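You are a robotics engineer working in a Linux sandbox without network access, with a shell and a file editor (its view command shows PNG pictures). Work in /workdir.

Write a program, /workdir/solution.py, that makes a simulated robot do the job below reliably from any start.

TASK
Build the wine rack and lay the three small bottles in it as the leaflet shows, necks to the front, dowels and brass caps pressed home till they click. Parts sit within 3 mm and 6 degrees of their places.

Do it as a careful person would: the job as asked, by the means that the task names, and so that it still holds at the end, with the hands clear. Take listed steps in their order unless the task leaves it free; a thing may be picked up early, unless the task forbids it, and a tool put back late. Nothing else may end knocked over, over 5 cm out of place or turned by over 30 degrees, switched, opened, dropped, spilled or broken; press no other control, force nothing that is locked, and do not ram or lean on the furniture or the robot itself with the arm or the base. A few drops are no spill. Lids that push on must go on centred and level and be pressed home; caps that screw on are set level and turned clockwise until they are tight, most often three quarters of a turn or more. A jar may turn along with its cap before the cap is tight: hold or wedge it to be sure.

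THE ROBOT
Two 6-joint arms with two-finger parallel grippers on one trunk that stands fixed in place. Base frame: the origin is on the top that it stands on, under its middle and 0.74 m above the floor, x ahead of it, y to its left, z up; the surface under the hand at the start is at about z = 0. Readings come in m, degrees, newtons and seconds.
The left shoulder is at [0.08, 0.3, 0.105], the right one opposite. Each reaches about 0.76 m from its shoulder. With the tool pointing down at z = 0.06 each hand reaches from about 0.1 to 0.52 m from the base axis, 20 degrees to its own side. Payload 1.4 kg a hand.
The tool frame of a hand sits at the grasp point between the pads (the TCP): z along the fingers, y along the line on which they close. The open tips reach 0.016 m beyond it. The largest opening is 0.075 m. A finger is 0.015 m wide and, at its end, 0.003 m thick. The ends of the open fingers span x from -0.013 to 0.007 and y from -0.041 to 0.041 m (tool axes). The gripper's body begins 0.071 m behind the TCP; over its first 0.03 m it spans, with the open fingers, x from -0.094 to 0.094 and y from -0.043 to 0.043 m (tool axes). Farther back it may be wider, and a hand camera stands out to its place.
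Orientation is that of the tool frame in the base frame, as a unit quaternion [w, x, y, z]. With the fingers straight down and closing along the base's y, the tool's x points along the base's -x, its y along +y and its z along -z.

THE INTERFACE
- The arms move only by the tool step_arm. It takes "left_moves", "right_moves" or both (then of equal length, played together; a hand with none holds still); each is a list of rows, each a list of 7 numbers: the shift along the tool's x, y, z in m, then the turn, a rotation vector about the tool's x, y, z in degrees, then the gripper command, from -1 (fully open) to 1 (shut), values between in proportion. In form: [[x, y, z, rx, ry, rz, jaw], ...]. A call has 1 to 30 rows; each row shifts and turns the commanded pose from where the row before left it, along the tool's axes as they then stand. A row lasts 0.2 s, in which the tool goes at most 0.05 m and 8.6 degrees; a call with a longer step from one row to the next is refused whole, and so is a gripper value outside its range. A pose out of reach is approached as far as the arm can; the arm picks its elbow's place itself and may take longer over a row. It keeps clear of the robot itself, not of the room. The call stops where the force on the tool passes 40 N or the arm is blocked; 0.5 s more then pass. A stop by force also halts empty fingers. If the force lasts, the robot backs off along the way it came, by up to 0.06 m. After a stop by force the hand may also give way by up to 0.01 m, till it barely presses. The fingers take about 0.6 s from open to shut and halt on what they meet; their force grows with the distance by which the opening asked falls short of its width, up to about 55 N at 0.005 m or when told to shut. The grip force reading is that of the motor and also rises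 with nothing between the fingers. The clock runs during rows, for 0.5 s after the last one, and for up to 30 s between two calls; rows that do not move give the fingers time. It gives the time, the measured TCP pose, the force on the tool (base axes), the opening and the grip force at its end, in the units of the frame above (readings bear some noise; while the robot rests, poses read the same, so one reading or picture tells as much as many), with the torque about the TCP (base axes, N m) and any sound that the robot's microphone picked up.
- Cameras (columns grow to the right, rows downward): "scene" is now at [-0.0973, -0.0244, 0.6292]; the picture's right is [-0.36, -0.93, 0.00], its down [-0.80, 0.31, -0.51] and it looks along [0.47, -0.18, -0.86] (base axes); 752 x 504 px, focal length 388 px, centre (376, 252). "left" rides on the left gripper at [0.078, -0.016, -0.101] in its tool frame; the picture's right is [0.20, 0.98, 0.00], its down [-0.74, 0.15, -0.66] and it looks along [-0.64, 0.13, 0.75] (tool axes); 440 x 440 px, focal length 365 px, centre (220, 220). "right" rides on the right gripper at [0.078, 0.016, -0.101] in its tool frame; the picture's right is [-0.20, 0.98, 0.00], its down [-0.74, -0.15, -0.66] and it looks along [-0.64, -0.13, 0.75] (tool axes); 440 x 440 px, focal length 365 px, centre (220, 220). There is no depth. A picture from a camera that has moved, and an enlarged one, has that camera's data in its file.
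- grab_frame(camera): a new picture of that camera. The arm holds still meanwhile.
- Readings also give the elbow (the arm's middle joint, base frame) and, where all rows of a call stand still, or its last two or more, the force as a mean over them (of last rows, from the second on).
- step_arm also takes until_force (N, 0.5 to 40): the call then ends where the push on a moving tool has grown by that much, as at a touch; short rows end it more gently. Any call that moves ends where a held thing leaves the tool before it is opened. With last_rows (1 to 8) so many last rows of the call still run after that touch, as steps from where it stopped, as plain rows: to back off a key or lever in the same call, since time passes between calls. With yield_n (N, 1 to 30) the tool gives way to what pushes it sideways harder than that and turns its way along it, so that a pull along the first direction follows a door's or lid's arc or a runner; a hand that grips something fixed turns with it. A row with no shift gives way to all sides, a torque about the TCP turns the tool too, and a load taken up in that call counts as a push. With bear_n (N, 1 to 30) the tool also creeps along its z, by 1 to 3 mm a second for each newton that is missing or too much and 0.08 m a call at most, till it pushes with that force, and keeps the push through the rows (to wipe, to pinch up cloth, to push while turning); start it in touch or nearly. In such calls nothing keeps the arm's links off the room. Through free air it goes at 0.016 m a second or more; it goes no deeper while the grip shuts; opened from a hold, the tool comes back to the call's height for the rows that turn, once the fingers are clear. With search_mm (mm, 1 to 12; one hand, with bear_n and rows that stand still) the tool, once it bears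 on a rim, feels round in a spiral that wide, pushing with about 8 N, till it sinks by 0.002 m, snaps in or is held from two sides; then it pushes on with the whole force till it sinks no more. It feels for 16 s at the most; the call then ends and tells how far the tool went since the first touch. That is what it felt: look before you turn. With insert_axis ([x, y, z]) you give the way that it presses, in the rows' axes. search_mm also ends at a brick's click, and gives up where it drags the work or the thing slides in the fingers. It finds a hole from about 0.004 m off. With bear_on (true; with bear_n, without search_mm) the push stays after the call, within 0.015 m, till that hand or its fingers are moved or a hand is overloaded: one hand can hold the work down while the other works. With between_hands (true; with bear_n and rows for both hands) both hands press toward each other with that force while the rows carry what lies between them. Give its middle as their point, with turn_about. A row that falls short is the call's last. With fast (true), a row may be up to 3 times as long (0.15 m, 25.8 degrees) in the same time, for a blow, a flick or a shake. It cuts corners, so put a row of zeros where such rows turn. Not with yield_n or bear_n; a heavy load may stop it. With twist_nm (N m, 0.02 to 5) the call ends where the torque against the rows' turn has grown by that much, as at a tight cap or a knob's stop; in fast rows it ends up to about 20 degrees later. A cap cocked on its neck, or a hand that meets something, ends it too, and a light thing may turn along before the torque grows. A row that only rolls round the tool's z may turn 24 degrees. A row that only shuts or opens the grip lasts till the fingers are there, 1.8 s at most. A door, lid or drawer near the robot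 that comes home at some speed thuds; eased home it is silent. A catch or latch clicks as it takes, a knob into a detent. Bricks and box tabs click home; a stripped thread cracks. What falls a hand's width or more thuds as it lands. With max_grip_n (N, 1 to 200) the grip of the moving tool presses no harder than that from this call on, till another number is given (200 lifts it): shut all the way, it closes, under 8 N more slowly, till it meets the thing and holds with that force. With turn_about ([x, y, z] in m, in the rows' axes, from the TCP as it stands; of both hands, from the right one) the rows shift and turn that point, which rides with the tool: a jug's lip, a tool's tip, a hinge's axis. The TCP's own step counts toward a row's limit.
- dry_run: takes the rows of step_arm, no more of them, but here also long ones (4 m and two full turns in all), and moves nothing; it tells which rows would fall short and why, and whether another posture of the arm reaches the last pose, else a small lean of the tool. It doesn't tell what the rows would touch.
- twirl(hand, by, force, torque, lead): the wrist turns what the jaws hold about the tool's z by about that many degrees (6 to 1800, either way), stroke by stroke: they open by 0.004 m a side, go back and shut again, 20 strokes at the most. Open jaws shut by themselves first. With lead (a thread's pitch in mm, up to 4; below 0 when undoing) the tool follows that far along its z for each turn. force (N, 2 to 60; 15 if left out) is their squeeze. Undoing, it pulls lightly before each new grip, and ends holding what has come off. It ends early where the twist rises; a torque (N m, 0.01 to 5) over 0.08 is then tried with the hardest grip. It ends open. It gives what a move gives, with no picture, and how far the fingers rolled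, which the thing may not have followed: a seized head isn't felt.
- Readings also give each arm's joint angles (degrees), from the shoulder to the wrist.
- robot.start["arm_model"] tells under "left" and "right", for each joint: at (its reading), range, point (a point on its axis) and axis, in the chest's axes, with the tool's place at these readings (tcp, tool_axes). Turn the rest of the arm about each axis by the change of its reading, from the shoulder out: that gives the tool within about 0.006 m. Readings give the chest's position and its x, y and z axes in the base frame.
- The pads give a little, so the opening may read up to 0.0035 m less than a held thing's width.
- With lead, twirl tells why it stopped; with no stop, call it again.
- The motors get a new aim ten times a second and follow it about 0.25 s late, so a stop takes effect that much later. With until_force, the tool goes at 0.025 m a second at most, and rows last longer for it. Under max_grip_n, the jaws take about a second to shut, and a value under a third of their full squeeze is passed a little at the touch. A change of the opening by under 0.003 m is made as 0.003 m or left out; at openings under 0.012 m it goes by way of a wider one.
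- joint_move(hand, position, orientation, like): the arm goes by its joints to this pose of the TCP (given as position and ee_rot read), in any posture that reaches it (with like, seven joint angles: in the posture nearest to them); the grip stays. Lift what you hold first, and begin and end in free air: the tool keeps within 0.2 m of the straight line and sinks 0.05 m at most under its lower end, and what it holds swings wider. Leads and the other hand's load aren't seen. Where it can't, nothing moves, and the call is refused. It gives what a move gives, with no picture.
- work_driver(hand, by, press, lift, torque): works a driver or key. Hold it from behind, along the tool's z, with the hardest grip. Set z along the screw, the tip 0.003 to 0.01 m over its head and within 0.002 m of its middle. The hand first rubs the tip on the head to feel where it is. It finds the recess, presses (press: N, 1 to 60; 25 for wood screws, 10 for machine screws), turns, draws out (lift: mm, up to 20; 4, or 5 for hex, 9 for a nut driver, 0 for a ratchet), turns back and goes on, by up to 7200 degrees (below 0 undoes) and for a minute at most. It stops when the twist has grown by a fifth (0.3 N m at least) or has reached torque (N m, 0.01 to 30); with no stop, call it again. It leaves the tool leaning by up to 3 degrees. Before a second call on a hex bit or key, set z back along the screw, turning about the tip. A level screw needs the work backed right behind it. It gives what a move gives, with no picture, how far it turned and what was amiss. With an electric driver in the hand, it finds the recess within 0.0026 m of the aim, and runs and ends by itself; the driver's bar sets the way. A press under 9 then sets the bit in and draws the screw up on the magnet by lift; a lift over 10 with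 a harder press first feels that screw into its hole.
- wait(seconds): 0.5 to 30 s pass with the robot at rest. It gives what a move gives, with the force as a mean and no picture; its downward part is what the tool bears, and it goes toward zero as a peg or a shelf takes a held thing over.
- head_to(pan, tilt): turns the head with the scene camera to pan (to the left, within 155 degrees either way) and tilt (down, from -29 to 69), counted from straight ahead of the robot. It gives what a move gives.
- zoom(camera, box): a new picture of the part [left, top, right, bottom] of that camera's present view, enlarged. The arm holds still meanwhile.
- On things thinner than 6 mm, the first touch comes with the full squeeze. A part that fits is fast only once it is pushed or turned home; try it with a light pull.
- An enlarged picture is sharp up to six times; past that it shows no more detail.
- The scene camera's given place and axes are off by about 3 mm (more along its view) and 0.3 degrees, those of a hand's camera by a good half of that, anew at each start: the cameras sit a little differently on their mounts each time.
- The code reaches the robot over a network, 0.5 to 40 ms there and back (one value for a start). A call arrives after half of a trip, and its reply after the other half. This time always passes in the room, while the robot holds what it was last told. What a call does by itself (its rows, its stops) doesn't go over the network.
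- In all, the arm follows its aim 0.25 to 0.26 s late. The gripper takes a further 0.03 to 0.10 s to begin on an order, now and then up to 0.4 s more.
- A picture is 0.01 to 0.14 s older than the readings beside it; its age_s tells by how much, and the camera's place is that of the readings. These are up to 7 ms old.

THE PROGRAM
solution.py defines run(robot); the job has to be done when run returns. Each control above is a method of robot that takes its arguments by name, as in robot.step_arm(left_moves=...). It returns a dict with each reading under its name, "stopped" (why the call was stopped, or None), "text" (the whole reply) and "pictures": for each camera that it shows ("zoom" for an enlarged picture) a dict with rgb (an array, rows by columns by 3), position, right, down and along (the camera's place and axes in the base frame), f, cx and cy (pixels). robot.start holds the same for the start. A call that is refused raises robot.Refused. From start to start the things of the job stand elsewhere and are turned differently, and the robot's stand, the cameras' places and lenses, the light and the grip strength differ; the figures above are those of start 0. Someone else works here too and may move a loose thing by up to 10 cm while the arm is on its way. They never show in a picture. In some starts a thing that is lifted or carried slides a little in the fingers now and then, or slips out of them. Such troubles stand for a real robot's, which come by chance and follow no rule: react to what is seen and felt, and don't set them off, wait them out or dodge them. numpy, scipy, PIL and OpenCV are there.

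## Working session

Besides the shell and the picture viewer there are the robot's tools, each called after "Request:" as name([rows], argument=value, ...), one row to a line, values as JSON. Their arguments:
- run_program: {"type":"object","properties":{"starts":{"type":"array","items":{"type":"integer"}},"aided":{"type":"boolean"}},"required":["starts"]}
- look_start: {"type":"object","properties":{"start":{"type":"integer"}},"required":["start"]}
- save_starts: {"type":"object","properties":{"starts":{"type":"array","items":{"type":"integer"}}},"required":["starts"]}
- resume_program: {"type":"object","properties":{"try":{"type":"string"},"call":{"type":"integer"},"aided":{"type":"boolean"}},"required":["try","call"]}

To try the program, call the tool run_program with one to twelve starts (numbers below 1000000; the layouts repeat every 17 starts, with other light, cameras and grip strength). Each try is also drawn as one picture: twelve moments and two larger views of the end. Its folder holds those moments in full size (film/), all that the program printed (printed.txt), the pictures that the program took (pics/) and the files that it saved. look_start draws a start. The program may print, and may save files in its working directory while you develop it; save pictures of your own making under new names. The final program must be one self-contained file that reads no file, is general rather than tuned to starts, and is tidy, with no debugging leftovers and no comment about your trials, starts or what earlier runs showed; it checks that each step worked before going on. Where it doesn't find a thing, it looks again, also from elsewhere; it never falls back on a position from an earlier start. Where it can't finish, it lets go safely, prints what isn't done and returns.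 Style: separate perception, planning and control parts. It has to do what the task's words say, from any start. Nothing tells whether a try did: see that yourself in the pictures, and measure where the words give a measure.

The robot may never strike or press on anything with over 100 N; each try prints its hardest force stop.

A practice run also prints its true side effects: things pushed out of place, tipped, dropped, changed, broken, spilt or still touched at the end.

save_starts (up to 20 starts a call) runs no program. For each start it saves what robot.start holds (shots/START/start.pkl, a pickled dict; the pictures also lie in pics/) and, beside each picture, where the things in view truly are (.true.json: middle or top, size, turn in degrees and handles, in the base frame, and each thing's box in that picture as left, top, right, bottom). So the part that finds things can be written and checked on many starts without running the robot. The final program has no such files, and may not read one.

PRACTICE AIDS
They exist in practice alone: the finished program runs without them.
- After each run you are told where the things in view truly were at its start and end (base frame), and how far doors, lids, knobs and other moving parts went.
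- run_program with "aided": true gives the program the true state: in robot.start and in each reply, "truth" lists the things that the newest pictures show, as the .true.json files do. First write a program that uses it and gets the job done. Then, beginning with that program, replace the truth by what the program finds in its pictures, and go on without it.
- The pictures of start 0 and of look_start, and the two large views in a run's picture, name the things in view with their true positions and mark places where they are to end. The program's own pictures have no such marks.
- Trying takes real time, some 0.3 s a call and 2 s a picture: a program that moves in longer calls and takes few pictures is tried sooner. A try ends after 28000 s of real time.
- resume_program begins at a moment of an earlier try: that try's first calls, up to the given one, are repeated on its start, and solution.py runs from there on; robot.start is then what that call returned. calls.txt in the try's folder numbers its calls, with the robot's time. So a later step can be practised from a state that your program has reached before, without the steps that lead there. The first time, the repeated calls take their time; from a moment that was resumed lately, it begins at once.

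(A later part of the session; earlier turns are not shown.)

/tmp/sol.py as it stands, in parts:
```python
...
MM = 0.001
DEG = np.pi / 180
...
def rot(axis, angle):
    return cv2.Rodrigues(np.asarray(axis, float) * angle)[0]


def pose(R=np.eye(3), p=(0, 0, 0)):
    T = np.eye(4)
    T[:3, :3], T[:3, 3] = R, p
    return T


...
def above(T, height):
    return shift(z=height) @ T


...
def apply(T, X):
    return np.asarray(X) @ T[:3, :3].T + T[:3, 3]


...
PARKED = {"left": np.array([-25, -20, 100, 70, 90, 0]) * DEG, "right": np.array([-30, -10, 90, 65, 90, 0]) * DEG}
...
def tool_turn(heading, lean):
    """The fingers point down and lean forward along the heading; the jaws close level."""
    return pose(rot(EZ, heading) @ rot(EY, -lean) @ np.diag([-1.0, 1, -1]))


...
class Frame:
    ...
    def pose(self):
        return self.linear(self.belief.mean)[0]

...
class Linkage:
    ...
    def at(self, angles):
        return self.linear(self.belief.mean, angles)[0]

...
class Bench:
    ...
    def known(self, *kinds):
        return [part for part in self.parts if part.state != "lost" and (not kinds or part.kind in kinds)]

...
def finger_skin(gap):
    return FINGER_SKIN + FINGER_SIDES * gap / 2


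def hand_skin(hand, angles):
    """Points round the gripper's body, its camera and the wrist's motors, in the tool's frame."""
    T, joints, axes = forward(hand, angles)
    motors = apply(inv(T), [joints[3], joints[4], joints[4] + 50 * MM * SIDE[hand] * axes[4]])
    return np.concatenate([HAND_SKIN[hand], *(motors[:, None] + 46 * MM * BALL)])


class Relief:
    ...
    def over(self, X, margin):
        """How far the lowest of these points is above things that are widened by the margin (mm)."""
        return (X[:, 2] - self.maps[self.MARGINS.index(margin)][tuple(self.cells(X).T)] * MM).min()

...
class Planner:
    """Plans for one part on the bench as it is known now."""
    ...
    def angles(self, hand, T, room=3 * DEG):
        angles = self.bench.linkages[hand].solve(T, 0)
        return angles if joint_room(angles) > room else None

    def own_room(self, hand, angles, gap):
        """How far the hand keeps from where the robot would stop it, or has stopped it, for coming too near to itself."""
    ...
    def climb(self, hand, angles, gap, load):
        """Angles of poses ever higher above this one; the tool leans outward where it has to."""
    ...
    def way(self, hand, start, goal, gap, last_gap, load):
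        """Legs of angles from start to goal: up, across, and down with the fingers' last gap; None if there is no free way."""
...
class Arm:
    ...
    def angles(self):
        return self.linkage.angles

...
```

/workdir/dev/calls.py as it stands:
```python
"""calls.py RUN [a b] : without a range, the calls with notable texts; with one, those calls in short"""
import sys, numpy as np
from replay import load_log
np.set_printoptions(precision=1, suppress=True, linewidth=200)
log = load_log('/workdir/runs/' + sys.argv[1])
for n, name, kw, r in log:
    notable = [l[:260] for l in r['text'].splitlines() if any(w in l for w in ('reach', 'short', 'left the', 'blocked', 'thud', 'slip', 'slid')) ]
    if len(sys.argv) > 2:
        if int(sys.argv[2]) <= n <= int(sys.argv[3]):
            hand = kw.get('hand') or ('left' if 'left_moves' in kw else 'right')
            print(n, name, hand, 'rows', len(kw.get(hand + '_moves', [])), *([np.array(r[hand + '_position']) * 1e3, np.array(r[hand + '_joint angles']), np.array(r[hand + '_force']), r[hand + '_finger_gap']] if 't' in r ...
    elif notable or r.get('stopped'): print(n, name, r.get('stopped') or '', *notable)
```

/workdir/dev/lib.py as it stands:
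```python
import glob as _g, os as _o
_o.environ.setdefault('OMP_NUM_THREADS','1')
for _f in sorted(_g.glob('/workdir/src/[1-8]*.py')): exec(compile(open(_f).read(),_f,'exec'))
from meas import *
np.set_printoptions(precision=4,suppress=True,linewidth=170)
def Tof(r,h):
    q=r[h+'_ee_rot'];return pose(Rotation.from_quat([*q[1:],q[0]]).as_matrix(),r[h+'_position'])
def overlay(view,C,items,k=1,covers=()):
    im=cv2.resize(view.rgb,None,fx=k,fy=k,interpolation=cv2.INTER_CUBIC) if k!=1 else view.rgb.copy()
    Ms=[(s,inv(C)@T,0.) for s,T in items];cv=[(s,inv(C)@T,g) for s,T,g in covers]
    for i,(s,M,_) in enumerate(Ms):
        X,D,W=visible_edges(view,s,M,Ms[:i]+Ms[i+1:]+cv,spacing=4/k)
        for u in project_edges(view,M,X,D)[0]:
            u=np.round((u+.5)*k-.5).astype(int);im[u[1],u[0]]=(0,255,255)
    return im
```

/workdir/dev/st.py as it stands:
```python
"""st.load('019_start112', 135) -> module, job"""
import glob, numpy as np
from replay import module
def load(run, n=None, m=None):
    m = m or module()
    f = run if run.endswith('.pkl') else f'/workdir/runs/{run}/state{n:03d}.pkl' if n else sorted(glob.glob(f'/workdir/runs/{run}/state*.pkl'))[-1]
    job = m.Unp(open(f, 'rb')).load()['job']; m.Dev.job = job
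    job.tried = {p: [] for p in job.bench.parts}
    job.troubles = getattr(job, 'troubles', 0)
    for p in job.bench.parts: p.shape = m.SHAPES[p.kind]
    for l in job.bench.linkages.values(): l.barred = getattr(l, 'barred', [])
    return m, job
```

Request:
run_program(starts=[209,226,243,216,233,250], aided=true)

```text
start 209: the program ran to its end; ended at 985 s after 663 calls; force stops 0; side effects: none; picture: runs/026_start209/film.png
truly, at the start (base frame, m): limestone plinth middle [0.246, -0.099, 0.008], turned -89.0 degrees; rack post middle [0.125, 0.199, 0.042], turned 65.0 degrees; rack post middle [0.187, 0.275, 0.051], turned 9.0 degrees; rack post middle [0.213, 0.144, 0.051], turned -90.0 degrees; rack post middle [0.39, -0.002, 0.042], turned -124.0 degrees; two bottle back rail middle [0.263, 0.175, 0.019], turned -90.0 degrees; two bottle neck rail middle [0.311, 0.175, 0.025], turned -90.0 degrees; one bottle back rail middle [0.359, 0.175, 0.019], turned -90.0 degrees; one bottle neck rail middle [0.446, 0.259, 0.022], turned 77.0 degrees; small merlot bottle middle [0.32, -0.375, 0.043], turned -91.0 degrees; small rose bottle middle [0.319, -0.455, 0.043], turned -91.0 degrees; small chardonnay bottle middle [0.321, -0.295, 0.043], turned -91.0 degrees; beech dowel middle [0.13, 0.234, 0.006], turned 179.0 degrees; brass post cap middle [0.169, -0.28, 0.02], turned -91.0 degrees; beech dowel middle [0.162, 0.206, 0.035], turned -90.0 degrees; beech dowel middle [0.162, 0.144, 0.035], turned -90.0 degrees
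truly, at the end (base frame, m): limestone plinth middle [0.246, -0.099, 0.008], turned -89.0 degrees; rack post middle [0.343, 0.335, 0.042], turned 95.0 degrees; rack post middle [0.187, 0.275, 0.051], turned 9.0 degrees; rack post middle [0.213, 0.144, 0.051], turned -90.0 degrees; rack post middle [0.39, -0.002, 0.042], turned -124.0 degrees; two bottle back rail middle [0.263, 0.175, 0.019], turned -90.0 degrees; two bottle neck rail middle [0.311, 0.175, 0.025], turned -90.0 degrees; one bottle back rail middle [0.359, 0.175, 0.019], turned -90.0 degrees; one bottle neck rail middle [0.446, 0.259, 0.022], turned 77.0 degrees; small merlot bottle middle [0.32, -0.375, 0.043], turned -91.0 degrees; small rose bottle middle [0.319, -0.455, 0.043], turned -91.0 degrees; small chardonnay bottle middle [0.321, -0.295, 0.043], turned -91.0 degrees; beech dowel middle [0.187, -0.195, 0.028], turned 90.0 degrees; brass post cap middle [0.169, -0.28, 0.02], turned -91.0 degrees; beech dowel middle [0.307, -0.193, 0.028], turned -105.0 degrees; brass post cap middle [0.168, -0.342, 0.02], turned -91.0 degrees
Trouble: the arm fell short.
Trouble: the arm fell short.
Trouble: the arm fell short.
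Trouble: the arm fell short.
Trouble: the arm fell short.
done 4 troubles 5 t 985.1 cpu 154 MB 311

start 226: the program ran to its end; ended at 322 s after 275 calls; force stops 0; side effects: none; picture: runs/026_start226/film.png
truly, at the start (base frame, m): limestone plinth middle [0.246, -0.099, 0.008], turned -89.0 degrees; rack post middle [0.125, 0.199, 0.042], turned 65.0 degrees; rack post middle [0.187, 0.275, 0.051], turned 9.0 degrees; rack post middle [0.213, 0.144, 0.051], turned -90.0 degrees; rack post middle [0.39, -0.002, 0.042], turned -124.0 degrees; two bottle back rail middle [0.263, 0.175, 0.019], turned -90.0 degrees; two bottle neck rail middle [0.311, 0.175, 0.025], turned -90.0 degrees; one bottle back rail middle [0.359, 0.175, 0.019], turned -90.0 degrees; one bottle neck rail middle [0.446, 0.259, 0.022], turned 77.0 degrees; small merlot bottle middle [0.32, -0.375, 0.043], turned -91.0 degrees; small rose bottle middle [0.319, -0.455, 0.043], turned -91.0 degrees; small chardonnay bottle middle [0.321, -0.295, 0.043], turned -91.0 degrees; beech dowel middle [0.13, 0.234, 0.006], turned 179.0 degrees; brass post cap middle [0.169, -0.28, 0.02], turned -91.0 degrees; beech dowel middle [0.162, 0.206, 0.035], turned -90.0 degrees; beech dowel middle [0.162, 0.144, 0.035], turned -90.0 degrees
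truly, at the end (base frame, m): limestone plinth middle [0.246, -0.099, 0.008], turned -89.0 degrees; rack post middle [0.345, 0.333, 0.042], turned 80.0 degrees; rack post middle [0.313, 0.393, 0.042], turned 8.0 degrees; rack post middle [0.213, 0.144, 0.051], turned -90.0 degrees; rack post middle [0.39, -0.002, 0.042], turned -124.0 degrees; two bottle back rail middle [0.263, 0.175, 0.019], turned -90.0 degrees; two bottle neck rail middle [0.311, 0.175, 0.025], turned -90.0 degrees; one bottle back rail middle [0.359, 0.175, 0.019], turned -90.0 degrees; one bottle neck rail middle [0.446, 0.259, 0.022], turned 77.0 degrees; small merlot bottle middle [0.32, -0.375, 0.043], turned -91.0 degrees; small rose bottle middle [0.319, -0.455, 0.043], turned -91.0 degrees; small chardonnay bottle middle [0.321, -0.295, 0.043], turned -91.0 degrees; beech dowel middle [0.118, 0.276, 0.006], turned 177.0 degrees; brass post cap middle [0.169, -0.28, 0.02], turned -91.0 degrees; beech dowel middle [0.308, -0.192, 0.028], turned -105.0 degrees; brass post cap middle [0.168, -0.342, 0.02], turned -91.0 degrees
Trouble: the arm fell short.
Trouble: there is no way to fit the dowel.
Trouble: there is no way to fit the dowel.
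Trouble: there is no way to fit the dowel.
Trouble: there is no way to fit the dowel.
Trouble: there is no way to fit the dowel.
Trouble: there is no way to fit the dowel.
done 3 troubles 7 t 322.2 cpu 63 MB 348

start 243: the program ran to its end; ended at 337 s after 270 calls; force stops 0; side effects: none; picture: runs/026_start243/film.png
truly, at the start (base frame, m): limestone plinth middle [0.246, -0.099, 0.008], turned -89.0 degrees; rack post middle [0.125, 0.199, 0.042], turned 65.0 degrees; rack post middle [0.187, 0.275, 0.051], turned 9.0 degrees; rack post middle [0.213, 0.144, 0.051], turned -90.0 degrees; rack post middle [0.39, -0.002, 0.042], turned -124.0 degrees; two bottle back rail middle [0.263, 0.175, 0.019], turned -90.0 degrees; two bottle neck rail middle [0.311, 0.175, 0.025], turned -90.0 degrees; one bottle back rail middle [0.359, 0.175, 0.019], turned -90.0 degrees; one bottle neck rail middle [0.446, 0.259, 0.022], turned 77.0 degrees; small merlot bottle middle [0.32, -0.375, 0.043], turned -91.0 degrees; small rose bottle middle [0.319, -0.455, 0.043], turned -91.0 degrees; small chardonnay bottle middle [0.321, -0.295, 0.043], turned -91.0 degrees; beech dowel middle [0.13, 0.234, 0.006], turned 179.0 degrees; brass post cap middle [0.169, -0.28, 0.02], turned -91.0 degrees; beech dowel middle [0.162, 0.206, 0.035], turned -90.0 degrees; beech dowel middle [0.162, 0.144, 0.035], turned -90.0 degrees
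truly, at the end (base frame, m): limestone plinth middle [0.246, -0.099, 0.008], turned -89.0 degrees; rack post middle [0.342, 0.334, 0.042], turned 80.0 degrees; rack post middle [0.314, 0.394, 0.042], turned 9.0 degrees; rack post middle [0.213, 0.144, 0.051], turned -90.0 degrees; rack post middle [0.39, -0.002, 0.042], turned -124.0 degrees; two bottle back rail middle [0.263, 0.175, 0.019], turned -90.0 degrees; two bottle neck rail middle [0.311, 0.175, 0.025], turned -90.0 degrees; one bottle back rail middle [0.359, 0.175, 0.019], turned -90.0 degrees; one bottle neck rail middle [0.446, 0.259, 0.022], turned 77.0 degrees; small merlot bottle middle [0.32, -0.375, 0.043], turned -91.0 degrees; small rose bottle middle [0.319, -0.455, 0.043], turned -91.0 degrees; small chardonnay bottle middle [0.321, -0.295, 0.043], turned -91.0 degrees; beech dowel middle [0.133, 0.24, 0.006], turned -1.0 degrees; brass post cap middle [0.169, -0.28, 0.02], turned -91.0 degrees; beech dowel middle [0.307, -0.193, 0.028], turned -104.0 degrees; brass post cap middle [0.168, -0.342, 0.02], turned -91.0 degrees
Trouble: the arm fell short.
Trouble: there is no way to fit the dowel.
Trouble: there is no way to fit the dowel.
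Trouble: there is no way to fit the dowel.
Trouble: there is no way to fit the dowel.
Trouble: there is no way to fit the dowel.
Trouble: there is no way to fit the dowel.
done 3 troubles 7 t 336.9 cpu 57 MB 216

start 216: the program ran to its end; ended at 287 s after 180 calls; force stops 0; side effects: none; picture: runs/026_start216/film.png
truly, at the start (base frame, m): limestone plinth middle [0.279, -0.15, 0.008], turned -27.0 degrees; rack post middle [0.213, 0.218, 0.051], turned -90.0 degrees; rack post middle [0.195, 0.139, 0.051], turned -104.0 degrees; rack post middle [0.213, 0.094, 0.051], turned -90.0 degrees; rack post middle [0.213, 0.032, 0.051], turned -90.0 degrees; two bottle back rail middle [0.263, 0.125, 0.019], turned -90.0 degrees; two bottle neck rail middle [0.311, 0.125, 0.025], turned -90.0 degrees; one bottle back rail middle [0.359, 0.125, 0.019], turned -90.0 degrees; one bottle neck rail middle [0.409, 0.188, 0.025], turned 92.0 degrees; small merlot bottle middle [0.307, -0.421, 0.043], turned -88.0 degrees; small rose bottle middle [0.31, -0.501, 0.043], turned -88.0 degrees; small chardonnay bottle middle [0.305, -0.341, 0.043], turned -88.0 degrees; beech dowel middle [0.162, 0.218, 0.035], turned -90.0 degrees; beech dowel middle [0.09, 0.148, 0.006], turned 168.0 degrees; beech dowel middle [0.162, 0.094, 0.035], turned -90.0 degrees; brass post cap middle [0.137, -0.446, 0.02], turned 133.0 degrees
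truly, at the end (base frame, m): limestone plinth middle [0.279, -0.15, 0.008], turned -27.0 degrees; rack post middle [0.213, 0.218, 0.051], turned -90.0 degrees; rack post middle [0.195, 0.139, 0.051], turned -104.0 degrees; rack post middle [0.213, 0.094, 0.051], turned -90.0 degrees; rack post middle [0.213, 0.032, 0.051], turned -90.0 degrees; two bottle back rail middle [0.263, 0.125, 0.019], turned -90.0 degrees; two bottle neck rail middle [0.311, 0.125, 0.025], turned -90.0 degrees; one bottle back rail middle [0.359, 0.125, 0.019], turned -90.0 degrees; one bottle neck rail middle [0.409, 0.188, 0.025], turned 92.0 degrees; small merlot bottle middle [0.307, -0.421, 0.043], turned -88.0 degrees; small rose bottle middle [0.31, -0.501, 0.043], turned -88.0 degrees; small chardonnay bottle middle [0.305, -0.341, 0.043], turned -88.0 degrees; beech dowel middle [0.337, -0.246, 0.028], turned -150.0 degrees; brass post cap middle [0.153, -0.333, 0.02], turned -88.0 degrees; beech dowel middle [0.009, 0.152, 0.006], turned 157.0 degrees; brass post cap middle [0.14, -0.377, 0.02], turned -8.0 degrees
Trouble: the dowel is not where it was.
Trouble: no free way.
Trouble: no free way.
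Trouble: no free way.
Trouble: no free way.
Trouble: no free way.
Trouble: no free way.
done 3 troubles 7 t 287.2 cpu 68 MB 345

start 233: the program ran to its end; ended at 338 s after 216 calls; force stops 0; side effects: none; picture: runs/026_start233/film.png
truly, at the start (base frame, m): limestone plinth middle [0.279, -0.15, 0.008], turned -27.0 degrees; rack post middle [0.213, 0.218, 0.051], turned -90.0 degrees; rack post middle [0.195, 0.139, 0.051], turned -104.0 degrees; rack post middle [0.213, 0.094, 0.051], turned -90.0 degrees; rack post middle [0.213, 0.032, 0.051], turned -90.0 degrees; two bottle back rail middle [0.263, 0.125, 0.019], turned -90.0 degrees; two bottle neck rail middle [0.311, 0.125, 0.025], turned -90.0 degrees; one bottle back rail middle [0.359, 0.125, 0.019], turned -90.0 degrees; one bottle neck rail middle [0.409, 0.188, 0.025], turned 92.0 degrees; small merlot bottle middle [0.307, -0.421, 0.043], turned -88.0 degrees; small rose bottle middle [0.31, -0.501, 0.043], turned -88.0 degrees; small chardonnay bottle middle [0.305, -0.341, 0.043], turned -88.0 degrees; beech dowel middle [0.162, 0.218, 0.035], turned -90.0 degrees; beech dowel middle [0.09, 0.148, 0.006], turned 168.0 degrees; beech dowel middle [0.162, 0.094, 0.035], turned -90.0 degrees; brass post cap middle [0.137, -0.446, 0.02], turned 133.0 degrees
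truly, at the end (base frame, m): limestone plinth middle [0.279, -0.15, 0.008], turned -27.0 degrees; rack post middle [0.213, 0.218, 0.051], turned -90.0 degrees; rack post middle [0.195, 0.139, 0.051], turned -104.0 degrees; rack post middle [0.213, 0.094, 0.051], turned -90.0 degrees; rack post middle [0.213, 0.032, 0.051], turned -90.0 degrees; two bottle back rail middle [0.263, 0.125, 0.019], turned -90.0 degrees; two bottle neck rail middle [0.311, 0.125, 0.025], turned -90.0 degrees; one bottle back rail middle [0.359, 0.125, 0.019], turned -90.0 degrees; one bottle neck rail middle [0.409, 0.188, 0.025], turned 92.0 degrees; small merlot bottle middle [0.307, -0.421, 0.043], turned -88.0 degrees; small rose bottle middle [0.31, -0.501, 0.043], turned -88.0 degrees; small chardonnay bottle middle [0.305, -0.341, 0.043], turned -88.0 degrees; beech dowel middle [0.337, -0.246, 0.028], turned -150.0 degrees; brass post cap middle [0.153, -0.333, 0.02], turned -88.0 degrees; beech dowel middle [0.167, -0.161, 0.028], turned 103.0 degrees; beech dowel middle [0.222, -0.054, 0.028], turned -105.0 degrees
Trouble: the dowel cannot be set down as it is held.
done 4 troubles 1 t 338.3 cpu 57 MB 264

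start 250: the program ran to its end; ended at 318 s after 197 calls; force stops 0; side effects: none; picture: runs/026_start250/film.png
truly, at the start (base frame, m): limestone plinth middle [0.279, -0.15, 0.008], turned -27.0 degrees; rack post middle [0.213, 0.218, 0.051], turned -90.0 degrees; rack post middle [0.195, 0.139, 0.051], turned -104.0 degrees; rack post middle [0.213, 0.094, 0.051], turned -90.0 degrees; rack post middle [0.213, 0.032, 0.051], turned -90.0 degrees; two bottle back rail middle [0.263, 0.125, 0.019], turned -90.0 degrees; two bottle neck rail middle [0.311, 0.125, 0.025], turned -90.0 degrees; one bottle back rail middle [0.359, 0.125, 0.019], turned -90.0 degrees; one bottle neck rail middle [0.409, 0.188, 0.025], turned 92.0 degrees; small merlot bottle middle [0.307, -0.421, 0.043], turned -88.0 degrees; small rose bottle middle [0.31, -0.501, 0.043], turned -88.0 degrees; small chardonnay bottle middle [0.305, -0.341, 0.043], turned -88.0 degrees; beech dowel middle [0.162, 0.218, 0.035], turned -90.0 degrees; beech dowel middle [0.09, 0.148, 0.006], turned 168.0 degrees; beech dowel middle [0.162, 0.094, 0.035], turned -90.0 degrees; brass post cap middle [0.137, -0.446, 0.02], turned 133.0 degrees
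truly, at the end (base frame, m): limestone plinth middle [0.279, -0.15, 0.008], turned -27.0 degrees; rack post middle [0.213, 0.218, 0.051], turned -90.0 degrees; rack post middle [0.196, 0.139, 0.051], turned -104.0 degrees; rack post middle [0.214, 0.094, 0.051], turned -90.0 degrees; rack post middle [0.214, 0.032, 0.051], turned -90.0 degrees; two bottle back rail middle [0.264, 0.125, 0.019], turned -90.0 degrees; two bottle neck rail middle [0.312, 0.125, 0.025], turned -90.0 degrees; one bottle back rail middle [0.36, 0.125, 0.019], turned -90.0 degrees; one bottle neck rail middle [0.409, 0.188, 0.025], turned 92.0 degrees; small merlot bottle middle [0.307, -0.421, 0.043], turned -88.0 degrees; small rose bottle middle [0.31, -0.501, 0.043], turned -88.0 degrees; small chardonnay bottle middle [0.305, -0.341, 0.043], turned -88.0 degrees; beech dowel middle [0.337, -0.247, 0.028], turned -150.0 degrees; brass post cap middle [0.153, -0.333, 0.02], turned -88.0 degrees; beech dowel middle [0.167, -0.161, 0.028], turned -54.0 degrees; beech dowel middle [0.222, -0.054, 0.028], turned -105.0 degrees
done 4 troubles 0 t 318.0 cpu 55 MB 225
```

```bash
cd /workdir; cat > dev/ev.sh <<'E'
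#!/bin/bash
# ev.sh RUN from [to] : main events
awk -v a=${2:-0} -v b=${3:-9999} '$1>=a && $1<=b' /workdir/runs/$1/dev.txt | grep -E "clear|grip|slide|\*\*|haul|put_down|refute|!!|~~|fit |mend|drag|\?\?|close:|DROP|unload${4:+|$4}" | sed -E 's/ +/ /g; s/cpu[0-9.]+ //' | cut -c1-160
E
chmod +x dev/ev.sh; for r in 216 233; do echo == $r; dev/ev.sh 026_start$r 105 175 inhand; done; echo == 226; dev/ev.sh 026_start226 110 200;  echo == 243; dev/ev.sh 026_start243 110 200; echo == 209; dev/ev.sh 026_start209 110 700 | grep -v -E 'close|put_down'; cd dev; python g1.py '026_*'
```

```text
== 216
106 166s inhand [-1. 0.1 35.9] lean 24.4 roll -0.1 err [ 2.7 -2.9 -0.3]
108 168s inhand [-0.9 0.2 35.9] lean 24.3 roll -0.1 err [ 2.8 -2.1 -0.6]
119 181s !! heard: snap
133 207s ~~ refit dowel2 loose 0.01 [0. 0. 0.] [0. 0. 0.]
133 207s refute dowel2[ 93 146 6]
133 207s ** the dowel is not where it was
163 264s grip dowel2[ 11 151 7] hold(left lean -90 x 10 z 24 slack 9 cost 0.9 head 156 roll 0)
163 264s ** no free way
165 272s ** no free way
168 276s ** no free way
171 278s ** no free way
174 281s ** no free way
== 233
105 165s inhand [ 0.5 0. 39.3] lean 25.8 roll -0.1 err [ 5.9 -2.6 -0.5]
105 165s fit right place(dowel -95 60)
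108 171s inhand [ 0.4 0.1 39.3] lean 25.9 roll -0.1 err [ 3.3 -4.1 0.6]
110 173s inhand [ 0.4 0.1 39.3] lean 25.7 roll -0.1 err [ 3.7 -4.1 -0.1]
117 181s !! heard: snap
132 207s grip dowel2[ 95 145 6] hold(left lean -90 x 10 z 24 slack 5 cost 4.2 head -12 roll 0)
144 232s close: F [3.2 5.2 9.4] gap 46.7 tool [ 95.8 146.2 17.4]
146 233s inhand [11.1 1.9 24. ] lean -90.2 roll -1.1 err [ 6.1 -2.9 -1.7]
146 233s put_down left 
149 238s inhand [11. 1.8 24. ] lean -90.3 roll -1.2 err [ 3.7 -5.5 -1.8]
155 246s ~~ refit dowel2 loose 0.83 [ -0.2 -17.9 0. ] [ 0.1 0.1 -0. ]
155 246s grip dowel2[ 270 -103 22] hold(right lean 58 x -11 z 38 slack 9 cost 2.1 head -179 roll 0)
164 266s close: F [-1. -3.1 4.5] gap 10.8 tool [ 255.9 -103.3 33.3]
166 268s inhand [-11. -0.1 38.9] lean 58.8 roll -0.0 err [ 4.2 -4.2 1.4]
166 268s put_down right 
166 268s ** the dowel cannot be set down as it is held
168 271s put_down right 
172 283s ~~ refit dowel2 held 0.71 [-1.2 -1.1 -7.5] [ 0.3 -11.1 -0.1]
172 283s inhand [-10.7 0.1 40.2] lean 47.5 roll -0.2 err [ 2.5 -3.4 2. ]
== 226
118 179s !! heard: snap
123 183s clear post3[126 200 41] 
123 183s grip post3[126 200 41] hold(left lean 0 x 0 z 45 slack 9 cost 1.1 head -14 roll 0)
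131 198s close: F [-1.5 -1.5 4.5] gap 22.4 tool [124.3 201.3 44.9]
133 200s put_down left 
142 211s slide dowel3[131 236 5] hold(left lean 0 x 0 z 20 slack 5 cost 6.2 head -91 roll -10) 
150 224s ** the arm fell short
171 244s clear post2[188 277 50] 
171 244s grip post2[188 277 50] hold(left lean 0 x 0 z 45 slack 9 cost 0.9 head 15 roll 0)
178 255s close: F [-1. -2.8 3.7] gap 22.4 tool [187. 277.7 54. ]
180 257s put_down left 
189 267s ** there is no way to fit the dowel
== 243
112 169s close: F [ -0.6 -15.6 0.2] gap 10.3 tool [162.4 205.6 48.9]
114 172s fit right place(dowel 95 60)
126 188s !! heard: snap
131 192s clear post3[127 199 41] 
131 192s grip post3[127 199 41] hold(left lean 0 x 0 z 45 slack 9 cost 1.0 head -14 roll 0)
140 209s close: F [-4.1 -0.7 -0.6] gap 22.4 tool [127.9 199.6 44.2]
142 211s put_down left 
151 222s slide dowel2[133 235 5] hold(left lean 0 x 0 z 20 slack 5 cost 6.2 head -92 roll -10) 
159 236s ** the arm fell short
177 254s clear post2[189 276 50] 
177 254s grip post2[189 276 50] hold(left lean 0 x 0 z 45 slack 9 cost 0.9 head 15 roll 0)
184 266s close: F [-0.1 -2.1 4.4] gap 22.4 tool [188.8 275.3 54.1]
186 268s put_down left 
195 278s ** there is no way to fit the dowel
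== 209
113 175s clear post3[125 197 41] 
113 175s grip post3[125 197 41] hold(left lean 0 x 0 z 45 slack 9 cost 0.9 head -29 roll 0)
132 203s slide dowel3[131 233 5] hold(left lean -14 x -1 z 21 slack 4 cost 7.9 head -94 roll -10) 
138 216s ** the arm fell short
153 234s slide dowel3[131 233 6] hold(left lean 0 x 0 z 20 slack 5 cost 6.7 head -91 roll -10) 
163 250s ** the arm fell short
179 269s slide dowel3[131 231 5] hold(left lean 0 x 0 z 20 slack 4 cost 8.3 head -91 roll -10) 
187 282s ** the arm fell short
202 299s slide dowel3[131 231 6] hold(left lean 14 x 1 z 21 slack 5 cost 5.7 head -108 roll -10) 
211 319s haul: miss [ 0.2 -7.6 6.3] 0.3deg F [-1.9 5.3 -2. ] gap 5.9 tool [130.3 116. 20.7]
227 340s slide dowel3[131 230 6] hold(left lean 0 x 0 z 20 slack 5 cost 5.8 head -112 roll -10) 
235 359s haul: miss [-1. -1. 4.4] 0.1deg F [-0.8 6.8 -1.4] gap 5.9 tool [129.6 110.5 21.6]
250 378s slide dowel3[131 226 6] hold(left lean 0 x 0 z 20 slack 5 cost 4.8 head -109 roll -10) 
258 397s haul: miss [ 0.5 -2.6 3.6] -0.2deg F [-0.5 6.5 -0.3] gap 5.9 tool [135.7 108.4 22.5]
274 416s slide dowel3[131 222 6] hold(left lean -14 x -1 z 21 slack 5 cost 4.4 head -113 roll -10) 
283 437s haul: miss [-0. 5.5 6.1] -0.3deg F [ 0. 8. -0.3] gap 5.9 tool [132.6 96.8 21. ]
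299 457s slide dowel3[129 217 6] hold(left lean 0 x 0 z 20 slack 5 cost 4.0 head -108 roll -10) 
310 478s haul: miss [-0.2 -0.5 5.6] -0.2deg F [ 0.1 6.7 -0.6] gap 5.9 tool [134.5 96.8 20.6]
328 502s slide dowel3[127 213 6] hold(left lean -14 x -1 z 21 slack 7 cost 3.5 head -93 roll -10) 
334 513s ** the arm fell short
354 536s slide dowel3[126 212 6] hold(left lean 0 x 0 z 20 slack 5 cost 4.2 head -110 roll -10) 
363 558s haul: miss [-1. -1.5 4.8] -0.1deg F [-0.9 6.8 -1. ] gap 5.9 tool [130.2 93.4 21.3]
381 583s slide dowel3[103 205 6] hold(left lean -28 x 2 z 21 slack 7 cost 6.5 head -61 roll 10) 
390 600s haul: miss [-1.7 5.7 7.3] -0.1deg F [0.6 6.8 0.1] gap 5.9 tool [104.6 136.2 19.2]
408 622s slide dowel3[103 200 6] hold(left lean -28 x 2 z 21 slack 9 cost 4.0 head -63 roll 10) 
418 640s haul: miss [-1.8 6.6 7.8] -0.3deg F [0.8 7.6 0.3] gap 5.9 tool [103.2 130.1 19. ]
436 663s slide dowel3[104 196 6] hold(left lean -14 x -1 z 21 slack 9 cost 2.6 head -67 roll 10) 
444 677s haul: miss [ 0. -3.9 1.2] 0.2deg F [0.9 6.6 3. ] gap 5.9 tool [ 99.1 165.8 25.6]
463 701s slide dowel3[109 194 6] hold(left lean -14 x -1 z 21 slack 9 cost 2.8 head -68 roll 10) 
471 716s haul: miss [-0.3 -0.1 1.6] -0.3deg F [1.8 6.3 2.3] gap 5.9 tool [104. 160.5 25.4]
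489 739s slide dowel3[105 193 6] hold(left lean -14 x -1 z 21 slack 9 cost 1.7 head -65 roll 10) 
497 752s haul: miss [-1.2 -1.8 1.4] -0.1deg F [2.8 7.1 4.5] gap 5.9 tool [102.6 160.7 25.2]
516 776s slide dowel3[106 192 6] hold(left lean -14 x -1 z 21 slack 9 cost 1.6 head -65 roll 10) 
524 790s haul: miss [-2.7 13.4 5.9] 0.2deg F [1.5 3.8 0.2] gap 5.9 tool [104.7 144.2 21. ]
544 815s slide dowel3[105 187 6] hold(left lean -14 x -1 z 21 slack 9 cost 0.9 head -67 roll 0) 
552 829s haul: miss [-4.9 11.5 7.9] 0.3deg F [ 0.5 5.6 -1. ] gap 5.9 tool [110.3 141.8 19.7]
570 852s grip dowel3[105 182 6] hold(left lean 75 x -11 z 38 slack 9 cost 2.9 head -89 roll 0)
577 866s ** the arm fell short
596 889s grip dowel3[105 182 6] hold(left lean -105 x 11 z 10 slack 2 cost 7.8 head -92 roll -11)
618 922s grip dowel3[237 -8 22] hold(right lean -40 x 9 z 38 slack 9 cost 0.8 head 0 roll 0)
639 954s grip dowel3[214 -35 40] hold(right lean 14 x 0 z 37 slack 9 cost 0.8 head 59 roll 0)
646 965s fit right place(dowel 95 -60)
659 981s !! heard: snap
/workdir/runs/026_start209
  BAD 138 3 left [131. 234.  43.] [ 58. -11. 139.  69.  91. -30.] gap 7 7 up:5(b20) plateL:8(b10) sh:21(b20) | up:5(b20) plateL:8(b10) sh:21(b20) y; short by 0.003 m and 0.0 degrees [-2. -2.  6.]
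  BAD 163 8 left [132. 191.  25.] [ 56. -17. 142.  57.  82. -33.] gap 7 6 sh:-1(b20) up:3(b20) plateL:20(b11) | sh:-1(b20) up:3(b20) plateL:20(b11) y; short by 0.004 m and 0.0 degrees [ 0. 12.  2.]
  BAD 187 2 left [128. 227.  19.] [ 49. -21. 147.  60.  82. -38.] gap 6 6 sh:-3(b20) up:1(b20) plateL:4(b11) | sh:-3(b20) up:1(b20) plateL:4(b11) y; short by 0.003 m and 0.0 degrees [ 2.  0. 11.]
  BAD 334 2 left [123. 196.  24.] [ 66.  -2. 136.  63.  89. -23.] gap 6 6 up:4(b20) sh:12(b20) plateL:14(b10) | up:4(b20) sh:12(b20) plateL:14(b10) y; short by 0.003 m and 0.0 degrees [-0. -3.  9.]
  BAD 577 4 left [ 96. 163.  17.] [ 82.  -0. 135.  58.  94.  -4.] gap 30 30 up:2(b20) sh:5(b20) foot:20(b15) | up:2(b20) sh:5(b20) foot:20(b15) dy; short by 0.01 m and 0.0 degrees [-1. -2. 14.]
  ok  sh:-2(b20) up:2(b20) plateL:4(b11) 187 1 [ 49. -22. 146.  61.  82. -38.]
/workdir/runs/026_start216
  BAD 165 2 right [ 10. 151.  76.] [96. 38. 65. 65. 99. 38.] gap 29 29 oup:10(b5) trunk:34(b20) plateL:36(b0) | oup:10(b5) trunk:34(b20) plateL:36(b0) m; short by 0.013 m and 1.0 degrees [  1.  -2. -22.]
  BAD 168 2 right [ 11. 152.  82.] [96. 38. 63. 66. 99. 38.] gap 29 29 oup:7(b5) trunk:34(b20) plateL:37(b0) | oup:7(b5) trunk:34(b20) plateL:37(b0) rm; short by 0.02 m and 2.0 degrees [ -0.  -3. -28.]
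  BAD 171 1 right [ 11. 151.  63.] [96. 39. 65. 64. 99. 38.] gap 29 29 oup:11(b5) plateL:31(b0) trunk:36(b20) | oup:11(b5) plateL:31(b0) trunk:36(b20) m; short by 0.003 m and 0.0 degrees [ 1. -2. -9.]
  BAD 174 1 right [ 11. 151.  63.] [96. 39. 65. 64. 99. 38.] gap 29 29 oup:10(b5) plateL:31(b0) trunk:36(b20) | oup:10(b5) plateL:31(b0) trunk:36(b20) m; short by 0.004 m and 0.0 degrees [ 1. -3. -9.]
  BAD 177 2 right [ 11. 152.  83.] [96. 38. 63. 66. 99. 38.] gap 29 29 oup:7(b5) trunk:34(b20) plateL:38(b0) | oup:7(b5) trunk:34(b20) plateL:38(b0) rm; short by 0.02 m and 2.0 degrees [  0.  -4. -28.]
  BAD 180 1 right [ 11. 151.  63.] [96. 39. 65. 65. 99. 38.] gap 29 29 oup:11(b5) plateL:32(b0) trunk:35(b20) | oup:11(b5) plateL:32(b0) trunk:35(b20) m; short by 0.004 m and 0.0 degrees [ 1. -2. -9.]
  ok  oup:5(b5) plateL:14(b0) trunk:30(b20) 161 5 [ 93.  40.  68.  61. 100.  37.]
/workdir/runs/026_start226
  BAD 150 1 left [129. 236.  28.] [ 51. -19. 145.  64.  86. -35.] gap 7 7 up:2(b20) sh:4(b20) plateL:5(b11) | up:2(b20) sh:4(b20) plateL:5(b11) y; short by 0.006 m and 2.0 degrees [ 6. -8.  2.]
  ok  sh:3(b20) up:3(b20) plateL:8(b11) 148 5 [ 51. -19. 145.  62.  86. -36.]
/workdir/runs/026_start233
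  ok  plateL:8(b4) sh:41(b7) up:47(b7) 141 3 [ 80. -23. 147.  48. 100.  66.]
/workdir/runs/026_start243
  BAD 159 1 left [123. 234.  29.] [ 51. -20. 145.  65.  83. -37.] gap 7 7 plateL:1(b10) up:2(b20) sh:3(b20) | plateL:1(b10) up:2(b20) sh:3(b20) y; short by 0.006 m and 2.0 degrees [10. -4.  2.]
  ok  sh:5(b20) up:6(b20) plateL:9(b11) 157 5 [ 51. -20. 145.  63.  85. -38.]
/workdir/runs/026_start250
  ok  plateL:8(b4) sh:42(b7) up:48(b7) 132 3 [ 80. -23. 146.  49. 102.  66.]
```

```bash
cd /workdir/dev; cat > g3.py <<'E'
import st, numpy as np, sys
from itertools import product
np.set_printoptions(precision=0, suppress=True, linewidth=200)
m, job = st.load('026_start243', 151); b = job.bench; DEG = m.DEG; MM = .001
d = [p for p in b.known('dowel') if p.toppled][0]
print(d.middle * 1e3, d.pose[:3, 2] * 100, [(p.kind, p.middle * 1e3) for p in b.known('post')])
P = m.Planner(b, d, b.known('post'))
def best(tip, gap, label, n=4):
    for hand in m.SIDE:
        out = []
        for az, tilt, spin in product(range(0, 360, 20), (0, 10, 20, 30, 40, 50, 60), range(0, 360, 20)):
            if tilt == 0 and az: continue
            R = m.rot(m.rot(m.EZ, az * DEG) @ m.EY, -tilt * DEG) @ m.tool_turn(spin * DEG, 0)[:3, :3]
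            T = m.pose(R, tip - R @ (0, 0, .014))
            q = P.angles(hand, T)
            if q is None or q[2] < 24 * DEG: continue
            q2 = P.angles(hand, m.above(T, -.006), 0)
            if q2 is None: continue
            room = min(P.own_room(hand, q, gap), P.own_room(hand, q2, gap))
            if room > -.005 and P.relief.over(m.apply(T, m.hand_skin(hand, q)), 3) > .002 and P.relief.over(m.apply(T, m.finger_skin(gap)), 1) > -.001:
                out.append((room * 1e3, az, tilt, spin, q / DEG))
        out.sort(key=lambda e: -e[0])
        print(label, hand, len(out)); [print('   %.0f' % o[0], *o[1:]) for o in out[:n]]
best(d.middle + (-.002, .031, -.001), .001, 'far end')
best(d.middle + (-.002, .031, .004), .001, 'far end high')
best(d.middle + (-.011, .018, -.001), .001, 'side')
E
time python g3.py
```

```text
[132.5 235.5   5.2] [ 3.7 99.9 -2.2] [('post', array([391.3,  -2.6,  41.2])), ('post', array([215. , 144.1,  50.2])), ('post', array([189.1, 275.8,  50.1])), ('post', array([344.1, 333.9,  41. ]))]
far end left 30
   15 140 30 80 [ 20.8 -11.5 145.8  72.8 101.4 106.5]
   12 180 30 260 [ 28.8  -7.7 144.2  68.6  77.9 -71.3]
   12 160 30 260 [ 38.9  -3.4 142.7  67.5  82.4 -60.3]
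   12 180 20 280 [ 31.5 -15.6 147.1  64.   81.4 -46.8]
far end right 1
   -1 100 30 60 [79.9 55.6 49.7 42.6 81.  18.5]
far end high left 72
   18 120 50 60 [ 39.   11.  136.1  79.1 107.9 109.2]
   17 140 40 80 [ 23.8  -0.  140.5  76.8 102.3 110.8]
   17 120 40 60 [ 35.9  -0.5 140.6  75.7 107.  104.3]
   16 160 30 80 [  8.9  -9.2 144.7  72.5  97.6  93.8]
far end high right 10
   6 120 50 60 [73.  48.8 72.4 15.9 56.8 21.8]
   5 120 40 60 [74.9 54.6 55.6 35.4 63.8 18.7]
   4 120 40 80 [76.4 54.  55.1 35.9 64.5  0.1]
   2 100 40 40 [77.3 44.5 75.  19.  76.6 38.5]
side left 50
   11 160 40 80 [ 15.3   2.9 141.9  73.6  95.1  99.8]
   10 140 40 80 [ 29.    0.5 141.5  75.8  98.9 114.8]
   10 140 30 60 [ 26.1  -7.7 144.8  70.6  98.8  91.2]
   9 160 30 80 [ 14.4  -9.8 146.6  71.6  94.9  98.5]
side right 2
   -3 120 40 60 [75.5 50.3 64.7 30.4 64.1 19.3]
   -3 120 30 60 [77.6 59.7 42.6 50.9 71.1 17.7]
real	0m4.966s
user	0m5.063s
sys	0m0.080s
```

```bash
cd /workdir/dev; awk '$1>=148 && $1<=166' ../runs/026_start216/dev.txt | sed -E 's/ +/ /g; s/cpu[0-9.]+ //' | cut -c1-150;  python calls.py 026_start216 155 165 | cut -c1-250; cat > g4.py <<'E'
import st, numpy as np, sys
np.set_printoptions(precision=0, suppress=True, linewidth=200)
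m, job = st.load('026_start216', 165); b = job.bench; DEG = m.DEG; MM = .001
b.linkages['right'].barred = []
P = m.Planner(b); q = np.array([93,  40,  68,  61, 100,  37]) * DEG; none = np.zeros((0, 3))
for q in (q, job.arms['right'].angles):
  ups = P.climb('right', q, .03, none)
  for u in ups:
    T = b.linkages['right'].at(u)
    print(u / DEG, T[:3, 3] * 1e3, 'own %.0f' % (P.own_room('right', u, .03) * 1e3), [round(1e3 * P.relief.over(m.apply(T, m.hand_skin('right', u)), k)) for k in (3, 6, 12)])
  print(P.way('right', q, m.PARKED['right'], .03, .03, none))
E
python g4.py
```

```text
151 221s look scene f1000 n20 
152 227s survey: lost [] plinth [ 3.1 -2.6 0.1] post1 [ 4.4 -1.5 -1.1] post2 [ 4. -1.5 -1. ] post0 [ 4.1 -1.5 -0.9] post3 [ 3.7 -1.7 -0.8] low_back [ 
152 227s inspect dowel2[ 12 151 6]
155 236s look left f364 n4 parts_board 0.65|dowel2 0.91 d[-1.6 -0.3 0.9]
162 264s look right f364 n5 parts_board 0.62|post2 0.73|dowel2 0.92
163 264s look scene f1864 n0 
163 264s inspect: dowel2[ 11 151 7] err [ 2.3 -1. 0.7]
163 264s grip dowel2[ 11 151 7] hold(left lean -90 x 10 z 24 slack 9 cost 0.9 head 156 roll 0)
163 264s ** no free way
163 264s free_hands
165 272s == advance 3 cpu 66 plinth [ 3.1 -2.6 0.1] post1 [ 4.4 -1.5 -1.1] post2 [ 4. -1.4 -1. ] post0 [ 4.1 -1.5 -0.9] post3 [ 3.7 -1.6 -0.8] low_bac
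165 272s survey
165 272s ** no free way
165 272s free_hands
155 grab_frame right rows 0 
156 joint_move left rows 0 [ -9.2 135.5 114.3] [113.1 -29.2   0.  128.2  62.2  91.4   4. ] [-1.3 -3.   4.3] 0.075 
157 step_arm left rows 29 [280.6 402.  224.9] [-25.5 -19.8   0.   99.8  70.1  88.6  -1.6] [ 0.3 -0.3  3.2] 0.075 
158 step_arm left rows 1 [280.6 402.  224.8] [-25.5 -19.8   0.   99.8  70.1  88.6  -1.5] [-0.1  0.4  3.2] 0.075 
159 joint_move right rows 0 [ 324.8 -447.5  240.6] [-29.3 -10.3   0.   90.9  65.3  89.6   0. ] [ 3.1 -1.7  1.6] 0.0294 
160 step_arm right rows 30 [213.1 127.4 138.4] [70.1 29.7  0.  64.2 64.2 97.  29.6] [-1.  -0.9  2.8] 0.0294 
161 step_arm right rows 8 [ 10.5 147.9  47.8] [96.4 39.3  0.  68.3 61.5 99.6 37.6] [ 0.1 -1.1  3. ] 0.0294 
162 grab_frame right rows 0 
163 zoom right rows 0 
164 step_arm right rows 2 [ 12.  147.9  47.4] [96.2 39.3  0.  68.3 61.5 99.5 37.6] [ 0.1 -3.9 -2.1] 0.0294 
165 step_arm right rows 7 [ 11.8 149.7  53.8] [96.2 39.3  0.  66.9 62.6 99.5 37.6] [ 0.6 -4.6 -3.1] 0.0294  right hand out of reach, approached as far as the arm can: row 2 (row 2: the arm would meet the other arm; short by 0.013 m and 1.0 degrees)
[ 93.  40.  68.  61. 100.  37.] [ 38.4 151.4  37.8] own 4 [75, 75, -774]
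[93.  40.  63.2 66.6 99.9 37. ] [ 38.3 149.1  59. ] own 1 [96, 96, -751]
[92.9 40.5 56.6 72.6 99.9 36.9] [ 38.3 149.4  84. ] own -2 [121, 121, -726]
[92.9 42.1 48.2 79.5 99.9 36.9] [ 38.3 149.8 109. ] own -4 [146, 146, -701]
[92.8 35.1 54.7 74.  99.9 36.9] [ 38.3 149.7 133.9] own 9 [171, -699, -707]
[92.7 38.  43.8 81.9 99.8 36.8] [ 38.3 150.1 159. ] own 9 [196, -674, -675]
([], [array([0.6, 0.2, 1. , 1.4, 1.7, 0.3]), array([-0.5,  0. ,  1.1,  1.5,  1.6,  0. ])], [array([-0.5, -0.1,  1.3,  1.4,  1.6,  0. ]), array([-0.5, -0.1,  1.4,  1.2,  1.6,  0. ]), array([-0.5, -0.2,  1.6,  1.1,  1.6,  0. ])])
[96.3 39.3 66.8 62.7 99.5 37.6] [ 10.8 148.6  47.8] own 14 [85, 85, 85]
[96.2 39.5 61.6 68.4 99.5 37.5] [ 10.9 146.4  68.9] own 9 [107, 107, 107]
[96.2 40.3 54.5 74.7 99.4 37.5] [ 10.8 146.7  93.9] own 2 [132, 132, 132]
[96.1 42.4 45.2 81.9 99.4 37.4] [ 10.8 147.1 119. ] own -4 [157, 157, 157]
[96.  35.4 51.8 76.4 99.4 37.5] [ 10.8 147.1 143.8] own 5 [183, 180, 179]
None
```

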